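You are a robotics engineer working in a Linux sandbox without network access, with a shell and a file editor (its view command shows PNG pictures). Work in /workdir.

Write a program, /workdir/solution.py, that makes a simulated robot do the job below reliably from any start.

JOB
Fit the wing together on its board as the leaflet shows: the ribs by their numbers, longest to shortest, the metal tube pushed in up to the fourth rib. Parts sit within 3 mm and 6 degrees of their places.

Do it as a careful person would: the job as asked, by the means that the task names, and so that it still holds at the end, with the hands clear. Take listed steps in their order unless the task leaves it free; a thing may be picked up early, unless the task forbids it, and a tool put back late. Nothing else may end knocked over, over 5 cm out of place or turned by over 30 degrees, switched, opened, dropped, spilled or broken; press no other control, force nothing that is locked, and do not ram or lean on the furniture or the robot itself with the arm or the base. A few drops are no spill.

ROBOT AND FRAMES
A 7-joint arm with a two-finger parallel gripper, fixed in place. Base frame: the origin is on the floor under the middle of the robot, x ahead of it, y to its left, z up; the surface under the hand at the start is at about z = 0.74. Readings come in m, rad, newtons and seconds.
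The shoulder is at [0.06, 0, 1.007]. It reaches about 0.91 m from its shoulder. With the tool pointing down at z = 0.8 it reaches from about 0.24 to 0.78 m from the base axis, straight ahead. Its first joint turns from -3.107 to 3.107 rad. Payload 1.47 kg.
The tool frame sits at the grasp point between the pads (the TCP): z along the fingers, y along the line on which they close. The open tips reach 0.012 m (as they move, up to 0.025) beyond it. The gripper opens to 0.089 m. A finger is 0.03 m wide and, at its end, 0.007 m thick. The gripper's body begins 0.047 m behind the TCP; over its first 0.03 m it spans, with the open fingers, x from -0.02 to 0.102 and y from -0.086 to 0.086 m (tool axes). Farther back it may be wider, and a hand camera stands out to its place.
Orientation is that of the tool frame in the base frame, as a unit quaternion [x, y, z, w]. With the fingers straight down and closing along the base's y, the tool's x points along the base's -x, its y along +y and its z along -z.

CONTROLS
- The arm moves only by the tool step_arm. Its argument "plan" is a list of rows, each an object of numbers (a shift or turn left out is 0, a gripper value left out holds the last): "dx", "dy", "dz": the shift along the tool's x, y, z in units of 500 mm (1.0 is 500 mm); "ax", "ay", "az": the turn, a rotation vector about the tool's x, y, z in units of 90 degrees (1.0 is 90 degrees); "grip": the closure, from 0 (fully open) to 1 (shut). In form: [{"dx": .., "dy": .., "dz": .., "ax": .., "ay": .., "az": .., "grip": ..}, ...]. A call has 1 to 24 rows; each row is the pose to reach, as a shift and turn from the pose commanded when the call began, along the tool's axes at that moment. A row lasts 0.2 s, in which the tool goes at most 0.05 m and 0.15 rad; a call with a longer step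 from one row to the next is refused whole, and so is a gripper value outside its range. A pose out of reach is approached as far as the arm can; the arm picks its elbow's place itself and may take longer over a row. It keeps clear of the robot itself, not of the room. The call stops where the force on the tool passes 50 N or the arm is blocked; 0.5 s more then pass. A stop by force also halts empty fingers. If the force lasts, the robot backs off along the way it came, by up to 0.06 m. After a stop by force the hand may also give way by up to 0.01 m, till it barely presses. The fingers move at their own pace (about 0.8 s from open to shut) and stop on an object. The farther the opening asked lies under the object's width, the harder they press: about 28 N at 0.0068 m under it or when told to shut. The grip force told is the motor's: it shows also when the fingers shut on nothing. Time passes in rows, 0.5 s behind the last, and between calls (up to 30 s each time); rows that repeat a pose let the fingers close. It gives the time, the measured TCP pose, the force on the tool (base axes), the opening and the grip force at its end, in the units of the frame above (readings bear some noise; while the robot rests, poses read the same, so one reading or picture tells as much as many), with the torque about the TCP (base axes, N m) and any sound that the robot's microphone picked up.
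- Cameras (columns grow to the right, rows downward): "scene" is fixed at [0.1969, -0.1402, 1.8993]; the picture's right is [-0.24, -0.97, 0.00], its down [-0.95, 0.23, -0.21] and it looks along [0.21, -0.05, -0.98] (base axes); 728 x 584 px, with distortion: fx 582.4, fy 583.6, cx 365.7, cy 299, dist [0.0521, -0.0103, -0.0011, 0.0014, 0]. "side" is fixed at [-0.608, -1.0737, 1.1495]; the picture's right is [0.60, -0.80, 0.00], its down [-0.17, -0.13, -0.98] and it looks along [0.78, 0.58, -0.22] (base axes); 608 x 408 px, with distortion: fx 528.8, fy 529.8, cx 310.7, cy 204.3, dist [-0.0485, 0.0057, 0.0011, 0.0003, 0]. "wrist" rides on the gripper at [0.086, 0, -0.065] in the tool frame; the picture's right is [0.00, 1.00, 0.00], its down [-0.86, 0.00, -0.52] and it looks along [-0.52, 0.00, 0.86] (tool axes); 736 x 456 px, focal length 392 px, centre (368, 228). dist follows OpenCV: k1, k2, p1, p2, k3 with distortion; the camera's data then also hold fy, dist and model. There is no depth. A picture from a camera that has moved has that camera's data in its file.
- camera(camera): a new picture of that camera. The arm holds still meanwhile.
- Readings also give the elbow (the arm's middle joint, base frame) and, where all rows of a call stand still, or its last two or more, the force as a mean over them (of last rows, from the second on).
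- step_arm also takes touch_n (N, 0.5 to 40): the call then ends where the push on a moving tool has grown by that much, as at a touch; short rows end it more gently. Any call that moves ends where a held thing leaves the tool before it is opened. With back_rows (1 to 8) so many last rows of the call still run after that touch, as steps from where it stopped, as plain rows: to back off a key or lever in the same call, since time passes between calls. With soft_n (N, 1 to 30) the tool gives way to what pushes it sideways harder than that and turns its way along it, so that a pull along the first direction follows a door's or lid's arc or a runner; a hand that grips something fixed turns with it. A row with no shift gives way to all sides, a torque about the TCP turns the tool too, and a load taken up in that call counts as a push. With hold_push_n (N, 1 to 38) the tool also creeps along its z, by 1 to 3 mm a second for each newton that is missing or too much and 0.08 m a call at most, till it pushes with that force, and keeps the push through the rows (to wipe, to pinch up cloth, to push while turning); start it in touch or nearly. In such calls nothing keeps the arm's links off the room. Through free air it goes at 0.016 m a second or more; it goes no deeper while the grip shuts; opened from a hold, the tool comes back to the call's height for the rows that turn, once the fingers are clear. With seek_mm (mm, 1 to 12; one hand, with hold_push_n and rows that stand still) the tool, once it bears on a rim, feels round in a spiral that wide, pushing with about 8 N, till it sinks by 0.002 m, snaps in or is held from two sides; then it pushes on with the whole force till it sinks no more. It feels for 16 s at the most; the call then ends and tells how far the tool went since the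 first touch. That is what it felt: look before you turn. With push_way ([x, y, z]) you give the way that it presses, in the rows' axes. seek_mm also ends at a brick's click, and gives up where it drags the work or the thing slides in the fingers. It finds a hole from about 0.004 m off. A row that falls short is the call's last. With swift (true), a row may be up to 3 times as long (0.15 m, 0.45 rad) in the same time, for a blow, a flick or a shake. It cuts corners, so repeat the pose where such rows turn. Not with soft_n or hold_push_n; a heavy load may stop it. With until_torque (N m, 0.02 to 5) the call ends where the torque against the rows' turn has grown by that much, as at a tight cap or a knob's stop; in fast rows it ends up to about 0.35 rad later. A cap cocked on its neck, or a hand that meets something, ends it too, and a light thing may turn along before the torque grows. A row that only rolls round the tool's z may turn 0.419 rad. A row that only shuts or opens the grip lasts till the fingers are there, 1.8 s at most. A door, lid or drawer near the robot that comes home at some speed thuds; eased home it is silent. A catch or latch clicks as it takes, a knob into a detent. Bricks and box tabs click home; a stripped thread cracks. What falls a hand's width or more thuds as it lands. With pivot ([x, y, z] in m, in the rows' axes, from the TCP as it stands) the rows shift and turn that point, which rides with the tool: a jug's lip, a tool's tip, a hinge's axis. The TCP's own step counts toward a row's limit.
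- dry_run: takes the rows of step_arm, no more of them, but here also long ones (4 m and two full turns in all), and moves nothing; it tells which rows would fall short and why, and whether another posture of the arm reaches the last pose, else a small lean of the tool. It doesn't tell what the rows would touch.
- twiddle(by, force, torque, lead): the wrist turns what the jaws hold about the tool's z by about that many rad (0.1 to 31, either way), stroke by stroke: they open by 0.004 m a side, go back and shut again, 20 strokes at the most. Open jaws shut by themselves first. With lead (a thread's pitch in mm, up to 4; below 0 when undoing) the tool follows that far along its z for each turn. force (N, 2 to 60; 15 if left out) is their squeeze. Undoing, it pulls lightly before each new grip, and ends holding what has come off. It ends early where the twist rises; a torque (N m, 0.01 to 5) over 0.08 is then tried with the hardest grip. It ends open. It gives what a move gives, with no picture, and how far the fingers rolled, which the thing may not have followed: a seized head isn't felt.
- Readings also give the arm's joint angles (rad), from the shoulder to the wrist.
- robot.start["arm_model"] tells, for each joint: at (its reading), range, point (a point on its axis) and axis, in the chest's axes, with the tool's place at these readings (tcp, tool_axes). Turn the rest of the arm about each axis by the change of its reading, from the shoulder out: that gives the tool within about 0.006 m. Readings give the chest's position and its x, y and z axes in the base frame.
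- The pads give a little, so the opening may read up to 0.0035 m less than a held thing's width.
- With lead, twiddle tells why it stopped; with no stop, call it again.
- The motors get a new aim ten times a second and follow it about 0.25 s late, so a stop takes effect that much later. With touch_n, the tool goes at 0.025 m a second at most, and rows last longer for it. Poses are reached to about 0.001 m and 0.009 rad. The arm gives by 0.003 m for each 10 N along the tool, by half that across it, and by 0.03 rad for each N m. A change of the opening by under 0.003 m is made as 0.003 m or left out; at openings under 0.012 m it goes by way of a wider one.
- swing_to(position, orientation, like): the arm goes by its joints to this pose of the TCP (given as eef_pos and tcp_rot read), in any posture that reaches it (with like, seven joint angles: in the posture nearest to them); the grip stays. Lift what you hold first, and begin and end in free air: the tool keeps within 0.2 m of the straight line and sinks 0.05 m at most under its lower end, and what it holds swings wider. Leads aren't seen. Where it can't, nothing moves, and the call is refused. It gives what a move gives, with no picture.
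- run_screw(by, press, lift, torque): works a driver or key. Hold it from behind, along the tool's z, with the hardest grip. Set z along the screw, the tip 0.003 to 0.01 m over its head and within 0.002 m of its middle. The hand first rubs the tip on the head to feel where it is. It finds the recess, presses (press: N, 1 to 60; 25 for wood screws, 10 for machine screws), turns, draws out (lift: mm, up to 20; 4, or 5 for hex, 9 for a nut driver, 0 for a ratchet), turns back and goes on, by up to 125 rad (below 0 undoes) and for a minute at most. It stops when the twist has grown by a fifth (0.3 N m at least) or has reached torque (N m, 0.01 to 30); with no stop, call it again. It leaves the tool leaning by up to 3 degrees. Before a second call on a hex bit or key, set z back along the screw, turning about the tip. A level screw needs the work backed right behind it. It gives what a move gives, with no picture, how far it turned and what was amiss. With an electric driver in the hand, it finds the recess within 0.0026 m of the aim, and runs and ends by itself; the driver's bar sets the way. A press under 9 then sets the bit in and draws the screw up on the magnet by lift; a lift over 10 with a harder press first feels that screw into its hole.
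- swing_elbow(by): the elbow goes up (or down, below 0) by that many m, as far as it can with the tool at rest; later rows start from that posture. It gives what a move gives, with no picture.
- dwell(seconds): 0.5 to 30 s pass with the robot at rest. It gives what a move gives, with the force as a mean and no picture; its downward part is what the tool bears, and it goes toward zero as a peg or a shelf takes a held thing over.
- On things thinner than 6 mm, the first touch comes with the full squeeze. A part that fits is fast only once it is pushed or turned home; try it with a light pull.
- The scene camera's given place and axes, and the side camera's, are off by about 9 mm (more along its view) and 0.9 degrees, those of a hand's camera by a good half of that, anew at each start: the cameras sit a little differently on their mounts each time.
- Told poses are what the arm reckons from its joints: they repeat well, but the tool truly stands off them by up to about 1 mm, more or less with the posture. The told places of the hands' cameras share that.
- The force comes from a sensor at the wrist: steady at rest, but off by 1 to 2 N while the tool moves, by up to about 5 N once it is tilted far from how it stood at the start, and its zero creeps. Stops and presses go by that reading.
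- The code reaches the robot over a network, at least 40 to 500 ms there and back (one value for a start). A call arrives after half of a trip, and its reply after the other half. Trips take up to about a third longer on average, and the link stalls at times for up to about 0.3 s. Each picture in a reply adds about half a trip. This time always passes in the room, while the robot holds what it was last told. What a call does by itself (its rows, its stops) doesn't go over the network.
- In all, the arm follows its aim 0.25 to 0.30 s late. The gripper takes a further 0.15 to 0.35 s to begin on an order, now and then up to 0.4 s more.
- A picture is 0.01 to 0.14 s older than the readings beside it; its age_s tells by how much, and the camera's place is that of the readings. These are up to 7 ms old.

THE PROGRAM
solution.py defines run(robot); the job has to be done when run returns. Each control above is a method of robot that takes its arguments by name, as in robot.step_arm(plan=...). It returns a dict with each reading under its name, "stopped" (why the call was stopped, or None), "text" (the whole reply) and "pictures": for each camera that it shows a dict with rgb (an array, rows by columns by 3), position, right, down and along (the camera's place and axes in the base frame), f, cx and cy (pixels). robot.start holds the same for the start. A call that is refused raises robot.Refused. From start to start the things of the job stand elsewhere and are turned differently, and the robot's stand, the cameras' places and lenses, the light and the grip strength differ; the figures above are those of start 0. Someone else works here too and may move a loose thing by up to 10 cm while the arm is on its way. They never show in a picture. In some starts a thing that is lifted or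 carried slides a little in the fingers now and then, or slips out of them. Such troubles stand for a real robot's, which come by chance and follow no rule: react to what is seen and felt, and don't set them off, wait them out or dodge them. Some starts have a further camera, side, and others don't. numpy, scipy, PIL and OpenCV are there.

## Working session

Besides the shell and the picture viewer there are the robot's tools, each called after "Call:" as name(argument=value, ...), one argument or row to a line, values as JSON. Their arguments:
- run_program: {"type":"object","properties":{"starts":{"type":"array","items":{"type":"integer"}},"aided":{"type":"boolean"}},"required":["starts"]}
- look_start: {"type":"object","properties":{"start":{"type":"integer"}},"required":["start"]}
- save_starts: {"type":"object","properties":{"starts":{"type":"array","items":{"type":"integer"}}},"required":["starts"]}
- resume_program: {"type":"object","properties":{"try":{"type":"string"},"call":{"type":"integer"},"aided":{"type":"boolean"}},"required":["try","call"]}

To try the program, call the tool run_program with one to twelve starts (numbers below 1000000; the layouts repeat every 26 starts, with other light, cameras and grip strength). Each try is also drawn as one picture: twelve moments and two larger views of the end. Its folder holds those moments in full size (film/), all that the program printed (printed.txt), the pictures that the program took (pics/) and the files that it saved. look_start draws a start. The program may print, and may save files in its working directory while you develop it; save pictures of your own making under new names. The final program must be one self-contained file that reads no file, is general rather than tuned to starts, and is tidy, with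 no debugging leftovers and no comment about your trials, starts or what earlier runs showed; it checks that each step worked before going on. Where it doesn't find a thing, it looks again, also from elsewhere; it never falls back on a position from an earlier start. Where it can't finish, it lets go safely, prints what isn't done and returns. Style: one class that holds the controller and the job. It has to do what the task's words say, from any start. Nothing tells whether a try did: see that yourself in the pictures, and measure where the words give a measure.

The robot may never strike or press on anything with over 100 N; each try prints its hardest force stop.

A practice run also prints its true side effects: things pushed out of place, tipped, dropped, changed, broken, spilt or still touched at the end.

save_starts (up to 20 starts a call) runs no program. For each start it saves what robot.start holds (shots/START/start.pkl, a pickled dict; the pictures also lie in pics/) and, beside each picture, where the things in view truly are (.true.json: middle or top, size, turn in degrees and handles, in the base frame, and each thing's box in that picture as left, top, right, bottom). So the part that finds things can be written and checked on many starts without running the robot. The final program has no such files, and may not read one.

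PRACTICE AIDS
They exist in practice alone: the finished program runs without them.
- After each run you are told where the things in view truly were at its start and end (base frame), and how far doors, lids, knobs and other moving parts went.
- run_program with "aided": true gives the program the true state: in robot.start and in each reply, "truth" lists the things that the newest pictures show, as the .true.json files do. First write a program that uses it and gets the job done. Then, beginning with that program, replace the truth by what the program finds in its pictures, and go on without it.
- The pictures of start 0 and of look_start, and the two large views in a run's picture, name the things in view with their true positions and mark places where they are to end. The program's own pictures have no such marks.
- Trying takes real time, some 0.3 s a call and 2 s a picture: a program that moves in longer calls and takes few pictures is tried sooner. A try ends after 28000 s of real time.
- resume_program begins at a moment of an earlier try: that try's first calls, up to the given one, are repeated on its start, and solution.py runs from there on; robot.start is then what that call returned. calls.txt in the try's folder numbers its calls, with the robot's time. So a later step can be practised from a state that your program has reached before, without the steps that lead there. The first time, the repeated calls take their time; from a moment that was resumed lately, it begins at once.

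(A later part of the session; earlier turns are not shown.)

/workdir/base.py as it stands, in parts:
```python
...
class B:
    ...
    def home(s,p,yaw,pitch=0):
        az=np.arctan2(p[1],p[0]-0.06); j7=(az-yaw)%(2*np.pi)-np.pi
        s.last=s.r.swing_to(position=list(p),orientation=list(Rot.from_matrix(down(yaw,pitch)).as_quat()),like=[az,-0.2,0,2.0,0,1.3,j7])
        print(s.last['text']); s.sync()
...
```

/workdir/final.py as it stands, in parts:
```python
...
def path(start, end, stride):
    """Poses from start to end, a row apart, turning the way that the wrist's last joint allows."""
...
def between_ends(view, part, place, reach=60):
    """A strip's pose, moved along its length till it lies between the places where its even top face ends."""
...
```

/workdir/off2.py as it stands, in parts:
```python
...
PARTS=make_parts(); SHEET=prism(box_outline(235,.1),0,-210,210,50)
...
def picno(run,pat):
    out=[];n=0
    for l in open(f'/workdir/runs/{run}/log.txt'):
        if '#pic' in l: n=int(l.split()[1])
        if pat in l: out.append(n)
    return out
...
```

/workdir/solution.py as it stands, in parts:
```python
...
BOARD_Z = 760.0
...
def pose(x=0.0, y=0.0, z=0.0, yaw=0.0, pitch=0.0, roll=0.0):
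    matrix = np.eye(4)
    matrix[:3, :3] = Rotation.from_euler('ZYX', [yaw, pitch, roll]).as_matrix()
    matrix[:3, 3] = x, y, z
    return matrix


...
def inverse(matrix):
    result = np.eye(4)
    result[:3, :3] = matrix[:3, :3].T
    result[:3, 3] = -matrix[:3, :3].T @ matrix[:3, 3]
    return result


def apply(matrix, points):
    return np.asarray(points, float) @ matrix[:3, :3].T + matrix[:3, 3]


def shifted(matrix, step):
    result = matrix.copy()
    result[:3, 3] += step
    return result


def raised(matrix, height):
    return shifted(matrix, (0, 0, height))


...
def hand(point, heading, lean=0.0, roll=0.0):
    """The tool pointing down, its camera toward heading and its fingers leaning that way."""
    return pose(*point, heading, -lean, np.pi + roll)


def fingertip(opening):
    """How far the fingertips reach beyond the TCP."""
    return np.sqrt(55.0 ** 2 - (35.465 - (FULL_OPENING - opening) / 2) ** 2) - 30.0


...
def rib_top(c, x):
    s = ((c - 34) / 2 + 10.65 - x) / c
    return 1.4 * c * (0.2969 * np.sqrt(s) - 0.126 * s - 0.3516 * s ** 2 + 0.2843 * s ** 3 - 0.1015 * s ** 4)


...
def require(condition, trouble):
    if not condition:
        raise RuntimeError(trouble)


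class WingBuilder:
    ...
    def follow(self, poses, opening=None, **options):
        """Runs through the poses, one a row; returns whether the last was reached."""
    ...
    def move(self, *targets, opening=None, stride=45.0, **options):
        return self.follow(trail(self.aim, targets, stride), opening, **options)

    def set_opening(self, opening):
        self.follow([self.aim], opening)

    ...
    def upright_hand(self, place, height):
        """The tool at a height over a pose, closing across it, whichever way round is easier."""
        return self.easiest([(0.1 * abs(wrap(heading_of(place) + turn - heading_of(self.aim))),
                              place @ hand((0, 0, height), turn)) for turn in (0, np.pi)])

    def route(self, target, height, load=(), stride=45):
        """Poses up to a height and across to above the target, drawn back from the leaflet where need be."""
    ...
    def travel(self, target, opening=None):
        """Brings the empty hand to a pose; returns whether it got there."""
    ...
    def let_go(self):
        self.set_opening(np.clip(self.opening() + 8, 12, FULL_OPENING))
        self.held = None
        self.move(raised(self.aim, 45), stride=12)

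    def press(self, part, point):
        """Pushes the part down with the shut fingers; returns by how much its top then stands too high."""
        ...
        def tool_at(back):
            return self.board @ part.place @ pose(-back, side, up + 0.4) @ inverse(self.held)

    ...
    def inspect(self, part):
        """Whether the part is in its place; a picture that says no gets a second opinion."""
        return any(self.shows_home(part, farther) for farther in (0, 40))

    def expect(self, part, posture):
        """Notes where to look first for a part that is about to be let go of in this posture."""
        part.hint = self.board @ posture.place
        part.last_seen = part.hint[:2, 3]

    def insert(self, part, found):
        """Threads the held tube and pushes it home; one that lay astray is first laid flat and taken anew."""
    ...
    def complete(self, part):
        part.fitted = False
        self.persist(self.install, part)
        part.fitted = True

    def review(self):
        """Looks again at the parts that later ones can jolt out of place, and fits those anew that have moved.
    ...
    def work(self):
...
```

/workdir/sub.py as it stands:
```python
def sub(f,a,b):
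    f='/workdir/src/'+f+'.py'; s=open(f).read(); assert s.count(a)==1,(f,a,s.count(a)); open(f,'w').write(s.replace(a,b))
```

View /workdir/v/a.png

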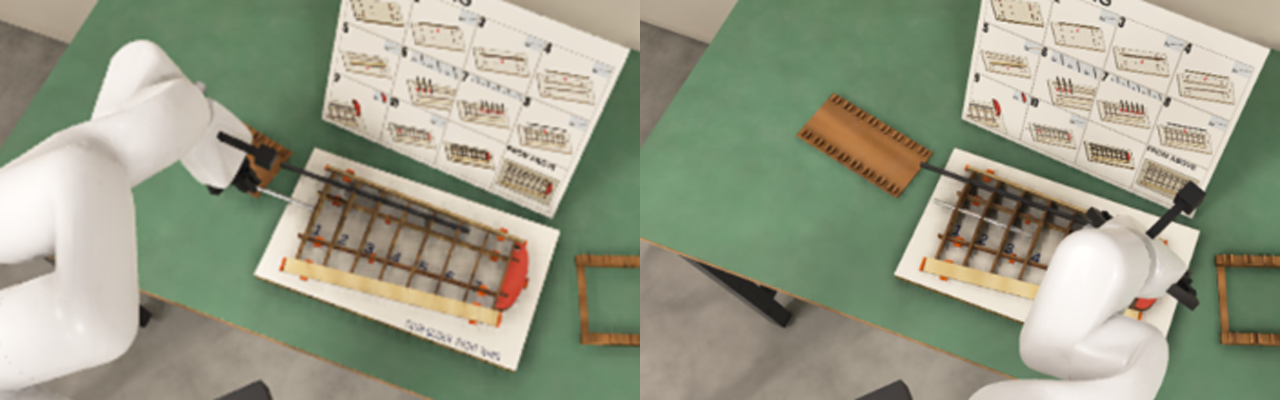

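```bash
cd /workdir && cat mkresume.py build.sh final.sh sub.py; awk '$2>854 && $2<880' runs/040_start155/calls.txt; echo; awk '$2>1015 && $2<1040' runs/040_start151/calls.txt; cat src/y_exp.py
```

```text
import sys,pickle,base64,os
os.system('sh /workdir/build.sh')
r=pickle.load(open(f'/workdir/runs/{sys.argv[1]}/p{sys.argv[2]}.pkl','rb')); r.pop('picture'); r['count']=int(sys.argv[3])
open('/workdir/solution.py','a').write(f"\nSTATE = {base64.b64encode(pickle.dumps(r))!r}\n")
cd /workdir && cat src/a_geometry.py src/b_vision.py src/c_find.py src/d_robot.py src/x_dev.py > solution.py && python -m pyflakes solution.py 2>/dev/null; python -c "import ast;ast.parse(open('/workdir/solution.py').read())"
cd /workdir && cat src/a_geometry.py src/b_vision.py src/c_find.py src/d_robot.py | grep -v '#DEV$' | sed 's/except self.robot.Refused as error:/except self.robot.Refused:/' > final.py
printf '\n\ndef run(robot):\n    WingBuilder(robot).work()\n' >> final.py
python lint.py final.py
def sub(f,a,b):
    f='/workdir/src/'+f+'.py'; s=open(f).read(); assert s.count(a)==1,(f,a,s.count(a)); open(f,'w').write(s.replace(a,b))
543 855.1 s dwell
544 855.3 s camera
545 856.5 s step_arm
546 858.6 s step_arm
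547 860.4 s step_arm
548 861.9 s step_arm
549 867.5 s step_arm
550 869.7 s step_arm
551 871.0 s step_arm
552 872.2 s step_arm
553 876.2 s step_arm
554 877.3 s step_arm
555 878.2 s step_arm
556 879.4 s step_arm

720 1015.4 s step_arm
721 1016.5 s dwell
722 1016.6 s camera
723 1017.7 s step_arm
724 1020.5 s step_arm
725 1021.8 s step_arm
726 1023.2 s step_arm
727 1028.7 s step_arm
728 1029.8 s step_arm
729 1031.0 s step_arm
730 1032.0 s step_arm
731 1035.5 s step_arm
732 1036.5 s step_arm
733 1037.4 s step_arm
734 1038.4 s step_arm


def experiment(d):
    for turn in (0, np.pi):
        for sign in (1, -1):
            def tool(deg):
                return d.board @ pose(-5, -140, 9, yaw=np.pi / 2) @ pose(roll=sign * np.radians(deg)) @ hand((0, sign * 7, -1), turn) @ pose(z=-25)
            d.unwind()
            ok = d.travel(raised(tool(0), 60), 22)
            print('travel', turn, sign, ok, d.reply['joint angles'])
            for deg in (55, 65, 75):
                ok = d.move(raised(tool(deg), 45))
                j = d.reply['joint angles']
                if not ok:
                    print('  not reached', deg, d.reply['text'][-300:]); break
                d.move(raised(tool(deg), -28), stride=3, touch_n=3)
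                print('  ', deg, 'height', round(d.measured()[2, 3] - tool(deg)[2, 3], 1), 'F', d.reply['ft_force'], 'M', d.reply['moment'], j, d.reply['stopped'] and d.reply['stopped'][:30])
                if deg == 65:
                    d.robot.camera(camera='scene'); d.robot.camera(camera='side')
                d.move(raised(tool(deg), 45))
            d.move(raised(tool(0), 80))
```

```bash
cd /workdir && python mkresume.py 040_start155 84 1 && cat >> solution.py <<'EOF'


def EXPERIMENT(d):
    def truth(tag):
        r = d.robot.camera(camera='scene')
        out = []
        for t in r.get('truth') or []:
            if t['name'] in ('carbon spar', 'joiner tube') or t['name'] == 'plywood rib' and t['size'][1] > 0.153:
                c = apply(inverse(d.board), np.array(t['centre']) * 1000)
                out.append(f"{t['name'][:6]} {c.round(1)} y{t['yaw']} s{(np.array(t['size'])*1000).round(1)}")
        print(tag, *out, sep=' | ')
    truth('start')
    print(d.robot.camera(camera='scene')['truth'][:3])
    try:
        d.robot.camera(camera='side')
    except Exception as e:
        print(e)
    base = d.aim
    along = d.board[:3, 0]
    for up in (0, 1.4, -1.4, 2.8):
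        t = raised(base, up - 14.6)
        d.move(t, stride=6)
        d.move(shifted(t, 4 * along), stride=2.5, touch_n=2)
        d.move(shifted(t, 13 * along), stride=0.5, touch_n=2)
        truth(f'poked {up}')
        d.move(t, stride=5)
        truth('back')
EOF
```

```text
(no output)
```

Call:
resume_program(
  try="040_start155",
  call=550,
  aided=true,
)

```text
start 155: the program ran to its end; ended at 901 s after 27 calls; force stops 0; side effects: wing tube is still touched; picture: runs/041_start155/film.png
truly, at the start (base frame, m): main spar middle [0.664, 0.123, 0.759], turned 64.0 degrees; rear spar middle [0.693, 0.109, 0.758], turned 64.0 degrees; leading edge middle [0.749, 0.08, 0.759], turned 64.0 degrees; trailing edge middle [0.785, 0.063, 0.756], turned 64.0 degrees; carbon spar middle [0.72, 0.094, 0.756], turned 64.0 degrees; joiner tube middle [0.821, 0.045, 0.756], turned 64.0 degrees; plywood rib middle [0.222, 0.642, 0.757], turned -58.0 degrees; plywood rib middle [0.264, 0.577, 0.757], turned -58.0 degrees; plywood rib middle [0.195, 0.686, 0.756], turned -58.0 degrees; plywood rib middle [0.292, 0.533, 0.756], turned -58.0 degrees; plywood rib middle [0.236, 0.62, 0.756], turned -58.0 degrees; plywood rib middle [0.208, 0.664, 0.755], turned -58.0 degrees; plywood rib middle [0.278, 0.555, 0.755], turned -58.0 degrees; plywood rib middle [0.25, 0.599, 0.754], turned -58.0 degrees; wing tip block middle [0.129, 0.474, 0.748], turned -34.0 degrees; building board middle [0.442, 0.301, 0.753], turned -45.0 degrees
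truly, at the end (base frame, m): main spar middle [0.468, 0.331, 0.767], turned -45.0 degrees; rear spar middle [0.42, 0.284, 0.766], turned -42.0 degrees; leading edge middle [0.497, 0.363, 0.767], turned -47.0 degrees; trailing edge middle [0.389, 0.254, 0.764], turned -39.0 degrees; carbon spar middle [0.426, 0.401, 0.779], turned -45.0 degrees; joiner tube middle [0.272, 0.489, 0.771], turned -45.0 degrees; plywood rib middle [0.334, 0.416, 0.773], turned -45.0 degrees; plywood rib middle [0.365, 0.386, 0.773], turned -45.0 degrees; plywood rib middle [0.397, 0.356, 0.772], turned -45.0 degrees; plywood rib middle [0.429, 0.325, 0.772], turned -45.0 degrees; plywood rib middle [0.461, 0.295, 0.772], turned -45.0 degrees; plywood rib middle [0.494, 0.265, 0.771], turned -45.0 degrees; plywood rib middle [0.526, 0.235, 0.771], turned -45.0 degrees; plywood rib middle [0.558, 0.205, 0.77], turned -45.0 degrees; wing tip block middle [0.57, 0.192, 0.768], turned -44.0 degrees; rib rack middle [0.243, 0.609, 0.745], turned -58.0 degrees
start | carbon [-84.1  59.6  18.7] y-45.0 s[320.   6.   9.] | joiner [-254.5   12.1   20.7] y-45.0 s[170.   8.   8.] | plywoo [-159.8    5.1   12.7] y-44.0 s[  4. 156.  27.]
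[{'name': 'main spar', 'centre': [0.467, 0.332, 0.767], 'size': [0.334, 0.004, 0.014], 'yaw': -45.0, 'tilt': 0, 'foot_top_z': [0.76, 0.774]}, {'name': 'rear spar', 'centre': [0.419, 0.284, 0.766], 'size': [0.334, 0.004, 0.012], 'yaw': -42.0, 'tilt': 0, 'foot_top_z': [0.76, 0.772]}, {'name': 'leading edge', 'centre': [0.497, 0.363, 0.767], 'size': [0.334, 0.009, 0.014], 'yaw': -47.0, 'tilt': 0, 'foot_top_z': [0.76, 0.774]}]
poked 0 | carbon [-82.7  59.6  18.7] y-45.0 s[320.   6.   9.] | joiner [-245.3   12.8    7.7] y-45.0 s[170.   8.   8.] | plywoo [-158.3    5.1   13.7] y-45.0 s[  4. 156.  27.]
back | carbon [-82.7  59.6  18.7] y-45.0 s[320.   6.   9.] | joiner [-254.5   12.1    7.7] y-45.0 s[170.   8.   8.] | plywoo [-159.     4.4   12.7] y-45.0 s[  4. 156.  27.]
poked 1.4 | carbon [-82.7  59.6  18.7] y-45.0 s[320.   6.   9.] | joiner [-244.6   12.1    9.7] y-45.0 s[170.   8.   8.] | plywoo [-158.3    3.7   13.7] y-45.0 s[  4. 156.  27.]
back | carbon [-82.7  59.6  18.7] y-45.0 s[320.   6.   9.] | joiner [-254.5   12.1    8.7] y-45.0 s[170.   8.   8.] | plywoo [-159.     4.4   12.7] y-45.0 s[  4. 156.  27.]
poked -1.4 | carbon [-82.7  59.6  18.7] y-45.0 s[320.   6.   9.] | joiner [-245.3   12.8    6.7] y-45.0 s[170.   8.   8.] | plywoo [-157.6    4.4   13.7] y-45.0 s[  4. 156.  27.]
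back | carbon [-82.7  59.6  18.7] y-45.0 s[320.   6.   9.] | joiner [-254.5   12.1    6.7] y-45.0 s[170.   8.   8.] | plywoo [-159.     4.4   12.7] y-45.0 s[  4. 156.  27.]
poked 2.8 | carbon [-82.7  59.6  18.7] y-45.0 s[320.   6.   9.] | joiner [-245.3   12.8   10.7] y-45.0 s[170.   8.   8.] | plywoo [-158.3    5.1   13.7] y-45.0 s[  4. 156.  27.]
back | carbon [-82.7  59.6  18.7] y-45.0 s[320.   6.   9.] | joiner [-253.8   12.8   10.7] y-45.0 s[170.   8.   8.] | plywoo [-158.3    5.1   12.7] y-45.0 s[  4. 156.  27.]
```

```bash
cd /workdir && python mkresume.py 040_start155 84 1 && cat >> solution.py <<'EOF'


def EXPERIMENT(d):
    def truth(tag):
        r = d.robot.camera(camera='scene')
        out = []
        for t in r.get('truth') or []:
            if t['name'] in ('carbon spar', 'joiner tube'):
                c = apply(inverse(d.board), np.array(t['centre']) * 1000)
                out.append(f"{t['name'][:6]} {c.round(1)} y{t['yaw']} t{t['tilt']} {t['foot_top_z']}")
        print(tag, d.aim[:3, 3].round(0), *out, sep=' | ')
    truth('start')
    part = d.parts[-1]
    d.held = inverse(hand((-36.5, 0, 2.13), 0, 0.35) @ pose(z=-fingertip(8)))
    place = d.board @ part.place @ pose(-140, 0, 15)
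    tool = place @ inverse(d.held)
    load = [apply(d.held, np.outer(np.linspace(-0.5, 0.5, 7), (part.length, 0, 0)))]
    height = BOARD_Z + 35 + tool[2, 3] - place[2, 3]
    poses = d.route(tool, height, load, 30)
    print(len(poses), tool[:3, 3])
    for i in range(0, len(poses), 3):
        d.follow(poses[i:i + 3])
        truth(i)
EOF
```

```text
(no output)
```

Call:
resume_program(
  try="040_start155",
  call=548,
  aided=true,
)

```text
start 155: the program ran to its end; ended at 881 s after 21 calls; force stops 0; side effects: wing tube is still touched; picture: runs/042_start155/film.png
truly, at the start (base frame, m): main spar middle [0.664, 0.123, 0.759], turned 64.0 degrees; rear spar middle [0.693, 0.109, 0.758], turned 64.0 degrees; leading edge middle [0.749, 0.08, 0.759], turned 64.0 degrees; trailing edge middle [0.785, 0.063, 0.756], turned 64.0 degrees; carbon spar middle [0.72, 0.094, 0.756], turned 64.0 degrees; joiner tube middle [0.821, 0.045, 0.756], turned 64.0 degrees; plywood rib middle [0.222, 0.642, 0.757], turned -58.0 degrees; plywood rib middle [0.264, 0.577, 0.757], turned -58.0 degrees; plywood rib middle [0.195, 0.686, 0.756], turned -58.0 degrees; plywood rib middle [0.292, 0.533, 0.756], turned -58.0 degrees; plywood rib middle [0.236, 0.62, 0.756], turned -58.0 degrees; plywood rib middle [0.208, 0.664, 0.755], turned -58.0 degrees; plywood rib middle [0.278, 0.555, 0.755], turned -58.0 degrees; plywood rib middle [0.25, 0.599, 0.754], turned -58.0 degrees; wing tip block middle [0.129, 0.474, 0.748], turned -34.0 degrees; building board middle [0.442, 0.301, 0.753], turned -45.0 degrees
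truly, at the end (base frame, m): main spar middle [0.467, 0.332, 0.767], turned -45.0 degrees; rear spar middle [0.42, 0.284, 0.766], turned -42.0 degrees; leading edge middle [0.497, 0.363, 0.767], turned -47.0 degrees; trailing edge middle [0.389, 0.254, 0.764], turned -39.0 degrees; carbon spar middle [0.427, 0.4, 0.779], turned -45.0 degrees; joiner tube middle [0.264, 0.494, 0.792], turned -45.0 degrees; plywood rib middle [0.333, 0.417, 0.773], turned -44.0 degrees; plywood rib middle [0.365, 0.386, 0.773], turned -44.0 degrees; plywood rib middle [0.397, 0.356, 0.772], turned -44.0 degrees; plywood rib middle [0.429, 0.326, 0.772], turned -44.0 degrees; plywood rib middle [0.46, 0.296, 0.772], turned -44.0 degrees; plywood rib middle [0.493, 0.265, 0.771], turned -44.0 degrees; plywood rib middle [0.525, 0.235, 0.771], turned -44.0 degrees; plywood rib middle [0.557, 0.205, 0.77], turned -44.0 degrees; wing tip block middle [0.569, 0.193, 0.768], turned -43.0 degrees; rib rack middle [0.243, 0.609, 0.745], turned -58.0 degrees
start | [805.  12. 809.] | carbon [-4.9 59.6 16.7] y-45.0 t1 [0.769, 0.785] | joiner [449.   88.1  26.7] y64.0 t11 [0.782, 0.791]
30 [240.2  521.1  808.74]
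0 | [758.  48. 820.] | carbon [-4.9 59.6 16.7] y-45.0 t1 [0.769, 0.785] | joiner [397.4  77.5  21.7] y54.0 t21 [0.747, 0.817]
3 | [687. 101. 820.] | carbon [-4.9 59.6 16.7] y-45.0 t1 [0.769, 0.785] | joiner [316.8  64.7  20.7] y42.0 t21 [0.747, 0.816]
6 | [616. 154. 820.] | carbon [-4.9 59.6 16.7] y-45.0 t1 [0.769, 0.785] | joiner [236.2  50.5  20.7] y29.0 t21 [0.747, 0.816]
9 | [545. 207. 820.] | carbon [-6.3 59.6 16.7] y-45.0 t1 [0.769, 0.785] | joiner [156.3  35.6  26.7] y17.0 t15 [0.762, 0.811]
12 | [474. 260. 820.] | carbon [-50.2  59.6  17.7] y-45.0 t1 [0.771, 0.786] | joiner [75.7 18.6 30.7] y5.0 t11 [0.775, 0.806]
15 | [403. 313. 820.] | carbon [-81.3  59.6  18.7] y-45.0 t1 [0.771, 0.786] | joiner [-6.3  0.2 31.7] y-8.0 t10 [0.781, 0.804]
18 | [332. 366. 820.] | carbon [-81.3  59.6  18.7] y-45.0 t1 [0.771, 0.786] | joiner [-91.2 -18.2  32.7] y-20.0 t11 [0.782, 0.803]
21 | [262. 419. 820.] | carbon [-81.3  59.6  18.7] y-45.0 t1 [0.771, 0.786] | joiner [-176.   -39.5   32.7] y-32.0 t11 [0.782, 0.804]
24 | [191. 472. 820.] | carbon [-81.3  59.6  18.7] y-45.0 t1 [0.771, 0.786] | joiner [-263.   -60.    32.7] y-45.0 t12 [0.782, 0.803]
27 | [240. 521. 820.] | carbon [-81.3  59.6  18.7] y-45.0 t1 [0.771, 0.786] | joiner [-263.    10.7   31.7] y-45.0 t12 [0.781, 0.803]
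```

```bash
cd /workdir && cat > t76.py <<'EOF'
from off2 import *
import sys
part=PARTS[12]
bad=0;n=0
for d in sorted(glob.glob('runs/03[2-9]_*')+glob.glob('runs/040_*')):
    run=d[5:]
    if not os.path.exists(d+'/log.txt'): continue
    for k,reach0 in [(k,14) for k in picno(run,'crept')]+[(k,60) for k in picno(run,'inspected carbon')]:
        if not os.path.exists(f'{d}/p{k}.pkl'): continue
        v=load(run,k); home=v.B@part.place
        a,b=(apply(inverse(home),between_ends(v,part,home,r)[:3,3])[0] for r in (reach0,130))
        n+=1
        if abs(a-b)>0.5: bad+=1; print(run,k,reach0,round(a,1),round(b,1))
print(n,bad)
EOF
python t76.py; df -h /workdir | tail -1
```

```text
040_start155 89 14 0.7 -76.3
280 1
/dev/vda        252G   30G   52G  37% /
```

```bash
cd /workdir && python - <<'EOF'
from sub import sub
sub('a_geometry', """POKES = ((0, 0), (0, 1.4), (0, -1.4), (0, 2.8), (0, 4.2), (0, 5.6), (1.2, 0.7), (-1.2, 0.7), (1.2, -0.7), (-1.2, -0.7),
         (0, -2.8))""", """POKES = ((0, 0), (0, 1.4), (0, -1.4), (1.2, 0.7), (-1.2, 0.7), (1.2, -0.7), (-1.2, -0.7), (0, 2.8), (0, -2.8))""")
sub('d_robot', '''        """Brings the part that is held to a pose, gently and close over the work."""''',
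 '''        """Brings the part that is held to a pose, close over the work; the tube goes higher, as its nose may droop."""''')
sub('d_robot', "(24 if part.kind in ('spar', 'edge') else 35) + tool[2, 3]", "{'spar': 24, 'edge': 24, 'tube': 70}.get(part.kind, 35) + tool[2, 3]")
sub('d_robot', '''            shift = apply(inverse(home), between_ends(view, part, home, 14)[:3, 3])[0]''', '''            shift = apply(inverse(home), between_ends(view, part, home, 130)[:3, 3])[0]''')
sub('d_robot', '''            step = np.clip(shift, -6, 6)
''', '''            strokes = int(np.ceil(abs(shift) / 6))
            step = shift / strokes
''')
sub('d_robot', '''            if self.move(tool, stride=4, touch_n=5):
                self.set_opening(0)
                self.move(shifted(tool, -step * home[:3, 0]), stride=0.7, touch_n=4)
            self.let_go()
''', '''            for _ in range(strokes):
                if not self.move(tool, opening=part.width + 9, stride=4, touch_n=5):
                    break
                self.set_opening(0)
                if not self.move(shifted(tool, -step * home[:3, 0]), stride=0.7, touch_n=4):
                    break
                self.set_opening(part.width + 9)
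            self.let_go()
''')
sub('d_robot', "place = between_ends(view, part, home)\n", "place = between_ends(view, part, home, 130)\n")
sub('d_robot', '''        """Feeds the held tube through the ribs' holes as far as the fingers can go, slowly where it meets a rib."""''',
'''        """Feeds the held tube through the ribs' holes as far as the fingers can go, slowly where it meets a rib.

        Before each try its nose is laid on the board, which levels it if it has turned in the fingers.
        """''')
sub('d_robot', '''            self.move(tool_at(140), stride=6)
''', '''            self.move(self.board @ part.place @ pose(-140, 0, -8) @ inverse(self.held), stride=2, touch_n=10)
            self.move(tool_at(140), stride=6)
''')
sub('d_robot', '''    def thread(self, part):''', '''    def square_up(self, part):
        """Straightens a rib between the fingers and presses it down, if need be; returns whether it is in its place."""
        for _ in range(2):
            if self.inspect(part):
                return True
            tool = self.upright_hand(self.board @ part.place @ pose(-17), fingertip(part.width) + 10)
            require(self.travel(raised(tool, 30), 24), 'the hand did not get to it')
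            if self.move(tool, stride=4, touch_n=5):
                self.set_opening(0)
            self.let_go()
            self.press(part, (0, 0, rib_top(part.length + 34, 0)))
        return self.inspect(part)

    def thread(self, part):''')
sub('d_robot', '''        After a trouble this takes in the spars or the ribs too, as long as nothing lies on them.
        """
''', '''        After a trouble this takes in the spars or the ribs too, as long as nothing lies on them.  Once the tube
        is in, a rib can only be straightened.
        """
''')
sub('d_robot', '''        if self.troubled and 'carbon' not in kinds:
''', '''        if 'tube' in kinds:
            checks['rib'] = self.square_up
        elif self.troubled and 'carbon' not in kinds:
''')
sub('d_robot', '''                print(f'{part.name}: it has left its place')
                self.expect(part, part)
                if part.kind == 'edge':
                    part.spots = {44 * bay: abs(bay) / 4 for bay in range(-2, 3)}
                self.complete(part)
''', '''                print(f'{part.name}: it has left its place')
                part.fitted = False
                self.expect(part, part)
                if part.kind == 'edge':
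                    part.spots = {44 * bay: abs(bay) / 4 for bay in range(-2, 3)}
                if part.kind != 'rib' or 'tube' not in kinds:
                    self.complete(part)
''')
sub('d_robot', '''    def complete(self, part):
        part.fitted = False
''', '''    def complete(self, part):
''')
EOF
tail -3 runs/040_start151/calls.txt; tail -3 runs/040_start155/calls.txt; ls runs/040_start151/p1[12]*.pkl | tail -8
python mkresume.py 040_start151 123 1 2>&1; cat >> solution.py <<'EOF'
EOF
grep -n "if STATE" -A22 src/x_dev.py | head -5
```

```text
804 1162.3 s dwell
805 1162.4 s camera
806 1164.1 s step_arm
628 1017.3 s dwell
629 1017.5 s camera
630 1019.1 s step_arm
runs/040_start151/p118.pkl
runs/040_start151/p119.pkl
runs/040_start151/p12.pkl
runs/040_start151/p120.pkl
runs/040_start151/p121.pkl
runs/040_start151/p122.pkl
runs/040_start151/p123.pkl
runs/040_start151/p124.pkl
73:        if STATE:
74-            s = pickle.loads(base64.b64decode(STATE))
75-            d.mount, d.board, d.bench, d.gains, d.rest_z = s['mount'], s['board'], s['board'], s['gains'], s.get('rest_z', REST_Z)
76-            d.rack, d.leaflet = s.get('rack'), s.get('leaflet')
77-            todo = []
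```

```bash
cd /workdir && python - <<'EOF'
from sub import sub
sub('d_robot', '''                if not self.move(tool, opening=part.width + 9, stride=4, touch_n=5):
                    break
''', '''                self.set_opening(part.width + 9)
                if not self.move(tool, stride=4, touch_n=5):
                    break
''')
sub('d_robot', '''                    break
                self.set_opening(part.width + 9)
            self.let_go()
''', '''                    break
            self.let_go()
''')
sub('x_dev', "            todo[0].last_seen = d.aim[:2, 3]\n", "            for p in todo[:1]:\n                p.last_seen = d.aim[:2, 3]\n")
EOF
python mkresume.py 040_start151 124 1 && cat >> solution.py <<'EOF'


def EXPERIMENT(d):
    d.review()
    print([p.name for p in d.parts if not p.fitted])
EOF
```

```text
(no output)
```

Call:
resume_program(
  try="040_start151",
  call=806,
)

```text
start 151: the program ran to its end; ended at 1250 s after 82 calls; force stops 0; side effects: none; picture: runs/043_start151/film.png
truly, at the start (base frame, m): main spar middle [0.633, 0.126, 0.759], turned 40.0 degrees; rear spar middle [0.654, 0.102, 0.758], turned 40.0 degrees; leading edge middle [0.832, -0.061, 0.747], turned -115.0 degrees; trailing edge middle [0.719, 0.022, 0.756], turned 40.0 degrees; carbon spar middle [0.673, 0.077, 0.756], turned 40.0 degrees; joiner tube middle [0.745, -0.009, 0.756], turned 40.0 degrees; plywood rib middle [0.185, 0.653, 0.757], turned -49.0 degrees; plywood rib middle [0.235, 0.594, 0.757], turned -49.0 degrees; plywood rib middle [0.151, 0.692, 0.756], turned -49.0 degrees; plywood rib middle [0.269, 0.554, 0.756], turned -49.0 degrees; plywood rib middle [0.201, 0.633, 0.756], turned -49.0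 degrees; plywood rib middle [0.168, 0.673, 0.755], turned -49.0 degrees; plywood rib middle [0.252, 0.574, 0.755], turned -49.0 degrees; plywood rib middle [0.218, 0.613, 0.754], turned -49.0 degrees; wing tip block middle [0.155, 0.438, 0.748], turned 158.0 degrees; building board middle [0.442, 0.301, 0.753], turned -45.0 degrees
truly, at the end (base frame, m): main spar middle [0.467, 0.332, 0.767], turned -45.0 degrees; rear spar middle [0.42, 0.284, 0.766], turned -42.0 degrees; leading edge middle [0.497, 0.363, 0.767], turned -47.0 degrees; trailing edge middle [0.388, 0.254, 0.764], turned -39.0 degrees; carbon spar middle [0.481, 0.347, 0.777], turned -45.0 degrees; joiner tube middle [0.371, 0.391, 0.772], turned -46.0 degrees; plywood rib middle [0.333, 0.417, 0.773], turned -45.0 degrees; plywood rib middle [0.365, 0.386, 0.773], turned -45.0 degrees; plywood rib middle [0.397, 0.356, 0.772], turned -45.0 degrees; plywood rib middle [0.429, 0.326, 0.772], turned -45.0 degrees; plywood rib middle [0.461, 0.296, 0.772], turned -45.0 degrees; plywood rib middle [0.493, 0.266, 0.771], turned -45.0 degrees; plywood rib middle [0.525, 0.235, 0.771], turned -45.0 degrees; plywood rib middle [0.557, 0.205, 0.77], turned -45.0 degrees; wing tip block middle [0.57, 0.193, 0.768], turned -45.0 degrees; building board middle [0.442, 0.301, 0.753], turned -45.0 degrees
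[]
```

```bash
cd /workdir && grep '^\[' runs/043_start151/log.txt | grep -v ' board ' | cut -c1-150; python mkresume.py 040_start155 90 1 && cat >> solution.py <<'EOF'


def EXPERIMENT(d):
    d.review()
    print([p.name for p in d.parts if not p.fitted])
EOF
```

```text
[1164] ===== leading edge
[1170] inspected leading edge [-0.  -0.2 -0.1 -0.   3.5 -0.2] 224 0.8
[1170] ===== trailing edge
[1175] inspected trailing edge [ 0.  -0.1 -0.7  0.   1.6  0.5] 196 1.0
[1175] ===== rib 1
[1179] inspected rib 1 [  0.    0.   -2.8  -0.  -81.7   3.8] 80 9.2
[1184] inspected rib 1 [  0.    0.1  -1.5  -0.  -64.1   3.4] 84 6.6
[1200] pressed 2.2
[1205] inspected rib 1 [ 0.   0.   0.5  0.  -7.3  0.8] 131 1.0
[1205] ===== rib 2
[1209] inspected rib 2 [ 0.  -0.1  0.3 -0.  -8.8  1.8] 109 1.0
[1209] ===== rib 3
[1214] inspected rib 3 [ 0.  -0.2 -0.3 -0.  -3.7  1.4] 111 0.7
[1214] ===== rib 4
[1218] inspected rib 4 [ 0.  -0.3 -0.2 -0.  -5.1  1.3] 120 0.7
[1218] ===== rib 5
[1222] inspected rib 5 [-0.  -0.3 -0.  -0.  -8.4  0.7] 108 0.6
[1222] ===== rib 6
[1226] inspected rib 6 [ 0.  -0.2 -0.3 -0.  -8.1  1.2] 102 0.8
[1226] ===== rib 7
[1231] inspected rib 7 [ 0.  -0.2 -0.2 -0.  -7.7  0.9] 94 0.7
[1231] ===== rib 8
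[1237] inspected rib 8 [ 0.   0.   0.2 -0.   7.2 -0.1] 53 0.6
[1237] ===== carbon spar
[1243] crept 0.2
[1243] ===== tip block
[1249] inspected tip block [ 0.3 -0.4 -0.1  0.  -0.   1. ] 178 0.5
```

Call:
resume_program(
  try="040_start155",
  call=630,
)

```text
start 155: the program ran to its end; ended at 1226 s after 145 calls; force stops 0; side effects: none; picture: runs/044_start155/film.png
truly, at the start (base frame, m): main spar middle [0.664, 0.123, 0.759], turned 64.0 degrees; rear spar middle [0.693, 0.109, 0.758], turned 64.0 degrees; leading edge middle [0.749, 0.08, 0.759], turned 64.0 degrees; trailing edge middle [0.785, 0.063, 0.756], turned 64.0 degrees; carbon spar middle [0.72, 0.094, 0.756], turned 64.0 degrees; joiner tube middle [0.821, 0.045, 0.756], turned 64.0 degrees; plywood rib middle [0.222, 0.642, 0.757], turned -58.0 degrees; plywood rib middle [0.264, 0.577, 0.757], turned -58.0 degrees; plywood rib middle [0.195, 0.686, 0.756], turned -58.0 degrees; plywood rib middle [0.292, 0.533, 0.756], turned -58.0 degrees; plywood rib middle [0.236, 0.62, 0.756], turned -58.0 degrees; plywood rib middle [0.208, 0.664, 0.755], turned -58.0 degrees; plywood rib middle [0.278, 0.555, 0.755], turned -58.0 degrees; plywood rib middle [0.25, 0.599, 0.754], turned -58.0 degrees; wing tip block middle [0.129, 0.474, 0.748], turned -34.0 degrees; building board middle [0.442, 0.301, 0.753], turned -45.0 degrees
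truly, at the end (base frame, m): main spar middle [0.468, 0.331, 0.767], turned -45.0 degrees; rear spar middle [0.419, 0.284, 0.766], turned -42.0 degrees; leading edge middle [0.497, 0.363, 0.767], turned -47.0 degrees; trailing edge middle [0.389, 0.254, 0.764], turned -39.0 degrees; carbon spar middle [0.48, 0.347, 0.777], turned -45.0 degrees; joiner tube middle [0.371, 0.39, 0.772], turned -45.0 degrees; plywood rib middle [0.333, 0.416, 0.773], turned -46.0 degrees; plywood rib middle [0.365, 0.386, 0.773], turned -46.0 degrees; plywood rib middle [0.397, 0.356, 0.772], turned -46.0 degrees; plywood rib middle [0.429, 0.326, 0.772], turned -46.0 degrees; plywood rib middle [0.461, 0.296, 0.772], turned -46.0 degrees; plywood rib middle [0.493, 0.265, 0.771], turned -46.0 degrees; plywood rib middle [0.525, 0.235, 0.771], turned -46.0 degrees; plywood rib middle [0.557, 0.205, 0.77], turned -46.0 degrees; wing tip block middle [0.57, 0.192, 0.768], turned -48.0 degrees; building board middle [0.442, 0.301, 0.753], turned -45.0 degrees
tip block: it has left its place
[]
```

```bash
cd /workdir && grep '^\[' runs/044_start155/log.txt | grep -v ' board ' | cut -c1-150; grep -A70 'crept -7' runs/044_start155/log.txt | grep touch_n | cut -c1-200
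```

```text
[1019] ===== leading edge
[1027] inspected leading edge [-0.  -0.1 -0.3 -0.   2.5 -1.3] 225 0.8
[1027] ===== trailing edge
[1032] inspected trailing edge [ 0.   0.  -0.9 -0.   0.6 -0.2] 160 1.0
[1032] ===== rib 1
[1037] inspected rib 1 [-0.  -0.4 -0.7 -0.  -4.8  0.2] 134 1.1
[1037] ===== rib 2
[1041] inspected rib 2 [ 0.  -0.2 -0.2 -0.  -1.  -0. ] 111 0.4
[1041] ===== rib 3
[1046] inspected rib 3 [ 0.  -0.3 -0.4 -0.   0.3 -0.2] 105 0.5
[1046] ===== rib 4
[1051] inspected rib 4 [ 0.  -0.4 -1.  -0.   6.2  0.2] 120 1.5
[1051] ===== rib 5
[1055] inspected rib 5 [ 0.  -0.3 -0.3 -0.  -4.6  0.8] 115 0.7
[1055] ===== rib 6
[1060] inspected rib 6 [ 0.  -0.3 -0.5 -0.  -2.5  0.1] 102 0.7
[1060] ===== rib 7
[1066] inspected rib 7 [ 0.  -0.3 -0.5 -0.  -2.7  0.5] 114 0.8
[1066] ===== rib 8
[1071] inspected rib 8 [ 0.  -0.  -0.6  0.  -4.4 -0. ] 69 0.8
[1071] ===== carbon spar
[1078] crept -75.8
[1183] crept -7.7
[1213] crept -1.0
[1213] ===== tip block
[1218] inspected tip block [ -0.6  -0.5   0.    0.    0.  -45.5] 177 3.0
[1225] inspected tip block [ -0.6  -0.5   0.4   0.   -0.  -45. ] 170 3.0
[1225] ===== tip block
   ~1088.1 at [479.6 348.  800.5] h135 e[ 0.1  0.2  0.  -0.4 -1.3 -0.5] F[0.3, -0.1, 1.4] M[0.0, 0.07, -0.01] o15.4 g0.0 {'touch_n': 5} 
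   ~1092.0 at [483.7 343.9 800.4] h135 e[ 0.2 -0.3  0.1 -0.4 -1.3 -0.5] F[0.2, 0.0, 1.1] M[-0.01, 0.04, -0.01] o6.1 g26.9 {'touch_n': 4} 
   ~1094.8 at [479.6 348.  800.5] h135 e[-0.1 -0.2  0.1 -0.4 -1.3 -0.5] F[0.4, -0.2, 1.1] M[0.02, 0.09, -0.01] o14.7 g0.1 {'touch_n': 5} 
   ~1098.9 at [483.7 343.9 800.4] h135 e[ 0.2  0.5  0.2 -0.4 -1.3 -0.5] F[0.0, -0.4, 1.1] M[0.03, 0.04, 0.0] o6.1 g27.9 {'touch_n': 4} 
   ~1101.3 at [479.6 348.  800.5] h135 e[-0.1 -0.   0.3 -0.4 -1.3 -0.5] F[0.2, -0.2, 0.9] M[0.02, 0.05, -0.01] o14.7 g0.0 {'touch_n': 5} 
   ~1105.3 at [483.7 343.9 800.4] h135 e[-0.5 -0.   0.1 -0.4 -1.3 -0.5] F[0.3, -0.4, 1.0] M[0.04, 0.07, -0.02] o6.1 g27.3 {'touch_n': 4} 
   ~1108.3 at [479.6 348.  800.5] h135 e[ 0.3  0.1  0.4 -0.4 -1.3 -0.5] F[0.3, -0.4, 1.4] M[0.05, 0.06, -0.01] o14.7 g0.1 {'touch_n': 5} 
   ~1112.2 at [483.7 343.9 800.4] h135 e[ 0.2  0.1  0.5 -0.4 -1.3 -0.5] F[0.2, -0.1, 1.3] M[0.0, 0.06, -0.01] o6.1 g27.2 {'touch_n': 4} 
   ~1114.6 at [479.6 348.  800.5] h135 e[ 0.1  0.2 -0.4 -0.4 -1.3 -0.5] F[0.3, -0.3, 1.0] M[0.03, 0.06, -0.01] o14.7 g0.1 {'touch_n': 5} 
   ~1118.5 at [483.7 343.9 800.4] h135 e[ 0.4  0.4 -0.3  0.3  0.6 -0.5] F[0.4, -0.1, 1.2] M[0.01, 0.09, 0.0] o6.1 g27.5 {'touch_n': 4} 
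   ~1121.0 at [479.6 348.  800.5] h135 e[ 0.4  0.1 -0.2 -0.4 -1.3 -0.5] F[0.5, -0.4, 1.2] M[0.04, 0.09, -0.01] o14.7 g0.1 {'touch_n': 5} 
   ~1124.8 at [483.7 343.9 800.4] h135 e[ 0.4  0.4 -0.1 -0.4 -1.3 -0.5] F[0.2, -0.1, 1.4] M[0.01, 0.04, -0.01] o6.1 g26.9 {'touch_n': 4} 
   ~1127.3 at [479.6 348.  800.5] h135 e[ 0.1  0.3  0.  -0.4 -1.3 -0.5] F[0.0, -0.4, 1.1] M[0.05, 0.02, -0.01] o14.7 g0.1 {'touch_n': 5} 
   ~1131.3 at [483.7 343.9 800.4] h135 e[ 0.6  0.2  0.2 -0.4 -1.3 -0.5] F[0.2, -0.2, 1.3] M[0.02, 0.05, -0.02] o6.1 g27.2 {'touch_n': 4} 
   ~1134.5 at [479.6 348.  800.5] h135 e[-0.2  0.2  0.4 -0.4 -1.3 -0.5] F[0.2, -0.4, 1.2] M[0.06, 0.05, -0.01] o14.7 g0.1 {'touch_n': 5} 
   ~1138.4 at [483.7 343.9 800.4] h135 e[ 0.  -0.4  0.3 -0.4 -1.3 -0.5] F[0.3, -0.4, 1.5] M[0.04, 0.06, -0.01] o6.1 g27.2 {'touch_n': 4} 
   ~1140.8 at [479.6 348.  800.5] h135 e[ 0.2  0.1  0.5 -0.4 -1.3 -0.5] F[0.5, -0.4, 1.4] M[0.04, 0.09, -0.02] o14.7 g0.1 {'touch_n': 5} 
   ~1144.7 at [483.7 343.9 800.4] h135 e[ 0.1  0.1  0.7 -0.4 -1.3 -0.5] F[0.2, -0.2, 1.4] M[0.01, 0.04, -0.02] o6.1 g27.1 {'touch_n': 4} 
   ~1147.4 at [479.6 348.  800.5] h135 e[ 0.4  0.1 -0.3 -0.4 -1.3 -2.3] F[0.3, -0.2, 1.3] M[0.02, 0.06, -0.01] o14.7 g0.2 {'touch_n': 5} 
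   ~1151.4 at [483.7 343.9 800.4] h135 e[ 0.5  0.2 -0.5 -0.4 -1.3 -2.3] F[0.3, -0.2, 1.4] M[0.03, 0.06, -0.01] o6.1 g27.7 {'touch_n': 4} 
   ~1154.4 at [479.6 348.  800.5] h135 e[ 0.3  0.2 -0.1 -0.4 -1.3 -2.3] F[0.3, -0.4, 1.2] M[0.04, 0.07, -0.01] o14.7 g0.0 {'touch_n': 5} 
   ~1158.3 at [483.7 343.9 800.4] h135 e[-0.4  0.2 -0.2 -0.4 -1.3 -0.5] F[0.1, -0.3, 1.1] M[0.02, 0.04, -0.01] o6.1 g27.0 {'touch_n': 4} 
   ~1160.7 at [479.6 348.  800.5] h135 e[ 0.6  0.3  0.  -0.4 -1.3 -2.3] F[0.5, -0.2, 1.4] M[0.01, 0.09, -0.01] o14.7 g0.1 {'touch_n': 5} 
   ~1164.8 at [483.7 343.9 800.4] h135 e[ 0.4  0.   0.3 -0.4 -1.3 -2.3] F[0.3, -0.3, 1.0] M[0.03, 0.06, -0.01] o6.1 g27.3 {'touch_n': 4} 
   ~1167.2 at [479.6 348.  800.5] h135 e[ 0.4  0.3  0.1 -0.4 -1.3 -2.3] F[0.4, -0.4, 1.2] M[0.04, 0.08, -0.01] o14.7 g0.1 {'touch_n': 5} 
   ~1171.3 at [483.7 343.9 800.4] h135 e[ 1.9 -0.1 -0.3 -0.7  3.2 -2.3] F[-1.7, 2.0, 1.8] M[0.09, 0.14, -0.01] o6.1 g27.3 {'touch_n': 4} 
   ~1192.8 at [480.4 347.6 800.5] h135 e[-0.3  0.4  0.2  3.   1.6 -2.4] F[0.4, 0.1, 1.5] M[-0.04, 0.08, 0.0] o14.4 g0.0 {'touch_n': 5} 
   ~1196.3 at [483.1 344.8 800.4] h135 e[ 0.3  0.1  0.3  2.9  1.6 -0.5] F[0.4, -0.1, 1.4] M[-0.01, 0.07, 0.0] o6.1 g26.9 {'touch_n': 4} 
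   ~1198.5 at [480.4 347.6 800.5] h135 e[-0.3  0.   0.4  3.   1.6 -2.4] F[0.4, 0.0, 1.4] M[-0.02, 0.08, 0.0] o14.7 g0.1 {'touch_n': 5} 
   ~1202.0 at [483.1 344.8 800.4] h135 e[ 0.1  0.   0.1  2.9  1.6 -0.5] F[0.3, 0.0, 1.4] M[-0.01, 0.07, 0.0] o6.1 g27.5 {'touch_n': 4} 
```

```bash
cd /workdir && cat > exp_thread.txt <<'EOF'


def EXPERIMENT(d):
    part = d.parts[-1]
    d.held = inverse(GRIP @ pose(z=-fingertip(8)))
    move = d.move
    def watched(*a, **k):
        ok = move(*a, **k)
        if k.get('stride') in (2, 6):
            for t in d.robot.camera(camera='scene').get('truth') or []:
                if t['name'] == 'joiner tube':
                    print(k, apply(inverse(d.board), np.array(t['centre']) * 1000).round(1), t['foot_top_z'], d.reply['ft_force'], ok)
        return ok
    d.move = watched
    follow = d.follow
    def followed(poses, *a, **k):
        if len(poses) > 20 and not k:
            follow(poses[:-8])
            print([(t['foot_top_z']) for t in d.robot.camera(camera='scene').get('truth') or [] if t['name'] == 'joiner tube'])
            poses = poses[-8:]
        return follow(poses, *a, **k)
    d.follow = followed
    d.insert(part, part)
EOF
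python mkresume.py 040_start155 84 1 && cat exp_thread.txt >> solution.py && echo "GRIP = hand((-36.5, 0, 2.13), 0, 0.35)" >> solution.py
```

```text
(no output)
```

Call:
resume_program(
  try="040_start155",
  call=548,
  aided=true,
)

```text
start 155: the program ran to its end; ended at 1074 s after 102 calls; force stops 0; side effects: none; picture: runs/045_start155/film.png
truly, at the start (base frame, m): main spar middle [0.664, 0.123, 0.759], turned 64.0 degrees; rear spar middle [0.693, 0.109, 0.758], turned 64.0 degrees; leading edge middle [0.749, 0.08, 0.759], turned 64.0 degrees; trailing edge middle [0.785, 0.063, 0.756], turned 64.0 degrees; carbon spar middle [0.72, 0.094, 0.756], turned 64.0 degrees; joiner tube middle [0.821, 0.045, 0.756], turned 64.0 degrees; plywood rib middle [0.222, 0.642, 0.757], turned -58.0 degrees; plywood rib middle [0.264, 0.577, 0.757], turned -58.0 degrees; plywood rib middle [0.195, 0.686, 0.756], turned -58.0 degrees; plywood rib middle [0.292, 0.533, 0.756], turned -58.0 degrees; plywood rib middle [0.236, 0.62, 0.756], turned -58.0 degrees; plywood rib middle [0.208, 0.664, 0.755], turned -58.0 degrees; plywood rib middle [0.278, 0.555, 0.755], turned -58.0 degrees; plywood rib middle [0.25, 0.599, 0.754], turned -58.0 degrees; wing tip block middle [0.129, 0.474, 0.748], turned -34.0 degrees; building board middle [0.442, 0.301, 0.753], turned -45.0 degrees
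truly, at the end (base frame, m): main spar middle [0.468, 0.331, 0.767], turned -45.0 degrees; rear spar middle [0.42, 0.284, 0.766], turned -42.0 degrees; leading edge middle [0.497, 0.363, 0.767], turned -47.0 degrees; trailing edge middle [0.389, 0.254, 0.764], turned -39.0 degrees; carbon spar middle [0.486, 0.342, 0.782], turned -45.0 degrees; joiner tube middle [0.276, 0.407, 0.764], turned -138.0 degrees; plywood rib middle [0.375, 0.377, 0.779], turned 44.0 degrees; plywood rib middle [0.379, 0.374, 0.775], turned 44.0 degrees; plywood rib middle [0.397, 0.356, 0.772], turned -45.0 degrees; plywood rib middle [0.429, 0.326, 0.772], turned -45.0 degrees; plywood rib middle [0.461, 0.296, 0.772], turned -45.0 degrees; plywood rib middle [0.493, 0.265, 0.771], turned -45.0 degrees; plywood rib middle [0.525, 0.235, 0.771], turned -45.0 degrees; plywood rib middle [0.557, 0.205, 0.77], turned -45.0 degrees; wing tip block middle [0.57, 0.192, 0.768], turned -46.0 degrees; rib rack middle [0.243, 0.609, 0.745], turned -58.0 degrees
[[0.781, 0.85]]
{'stride': 2, 'touch_n': 10} [-263.    10.7    1.7] [0.753, 0.77] [0.4, 1.2, 2.0] True
{'stride': 6} [-263.    10.7    9.7] [0.762, 0.778] [0.5, 0.8, 1.1] True
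{'stride': 2, 'touch_n': 10} [-263.    10.7    1.7] [0.754, 0.77] [0.5, 0.9, 1.3] True
{'stride': 6} [-263.    10.7   11.7] [0.764, 0.78] [0.8, 0.9, 1.3] True
{'stride': 2, 'touch_n': 10} [-262.3   11.4    1.7] [0.754, 0.77] [0.7, 1.0, 1.5] True
{'stride': 6} [-262.3   11.4    8.7] [0.761, 0.777] [0.7, 0.6, 1.0] True
{'stride': 2, 'touch_n': 10} [-263.7   11.4    2.7] [0.752, 0.774] [0.6, 0.9, 1.5] True
{'stride': 6} [-263.7   12.8   12.7] [0.762, 0.784] [0.8, 0.9, 1.5] True
{'stride': 2, 'touch_n': 10} [-263.7   11.4    3.7] [0.752, 0.776] [0.7, 0.8, 1.5] True
{'stride': 6} [-263.7    8.6   12.7] [0.761, 0.785] [0.8, 1.0, 1.3] True
{'stride': 2, 'touch_n': 10} [-263.    10.7    5.7] [0.749, 0.783] [0.8, 0.6, 1.5] True
{'stride': 6} [-263.7   11.4   13.7] [0.757, 0.791] [0.6, 0.5, 1.3] True
Traceback (most recent call last):
  File "solution.py", line 1867, in run
    EXPERIMENT(d) if EXPERIMENT else d.work()
    ~~~~~~~~~~^^^
  File "solution.py", line 1896, in EXPERIMENT
    d.insert(part, part)
    ~~~~~~~~^^^^^^^^^^^^
  File "solution.py", line 1677, in insert
    require(any(self.push_home(part, force) for force in (2, 3, 5)), 'it did not go home')
    ~~~~~~~^^^^^^^^^^^^^^^^^^^^^^^^^^^^^^^^^^^^^^^^^^^^^^^^^^^^^^^^^^^^^^^^^^^^^^^^^^^^^^^
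  File "solution.py", line 991, in require
    raise RuntimeError(trouble)
RuntimeError: it did not go home
```

```bash
cd /workdir && grep '^\[' runs/045_start155/log.txt | cut -c1-150; python mkresume.py 040_start151 118 1 && cat exp_thread.txt >> solution.py && echo "GRIP = hand((-28, 0, -1), 0, 0)" >> solution.py
```

```text
[884] poked 0 0 [-122.5   -1.3    0.2]
[896] poked 0 1.4 [-121.2   -1.2    2. ]
[918] poked 0 -1.4 [-53.   -1.3  -1.5]
[933] poked 1.2 0.7 [-116.7   -0.1    1.1]
[954] poked -1.2 0.7 [-69.8  -2.4   0.9]
[986] poked 1.2 -0.7 [-31.5  -0.   -0.2]
[997] board [ 0.93  0.16  0.22 -0.08  0.07 -1.33] 411
[1012] pushed 25.3
[1023] board [-0.11  0.    0.15 -0.06  0.07  0.13] 411
[1038] pushed 20.1
[1049] board [ 0.07  0.26  0.09 -0.02  0.01 -0.09] 412
[1071] pushed -4.0
```

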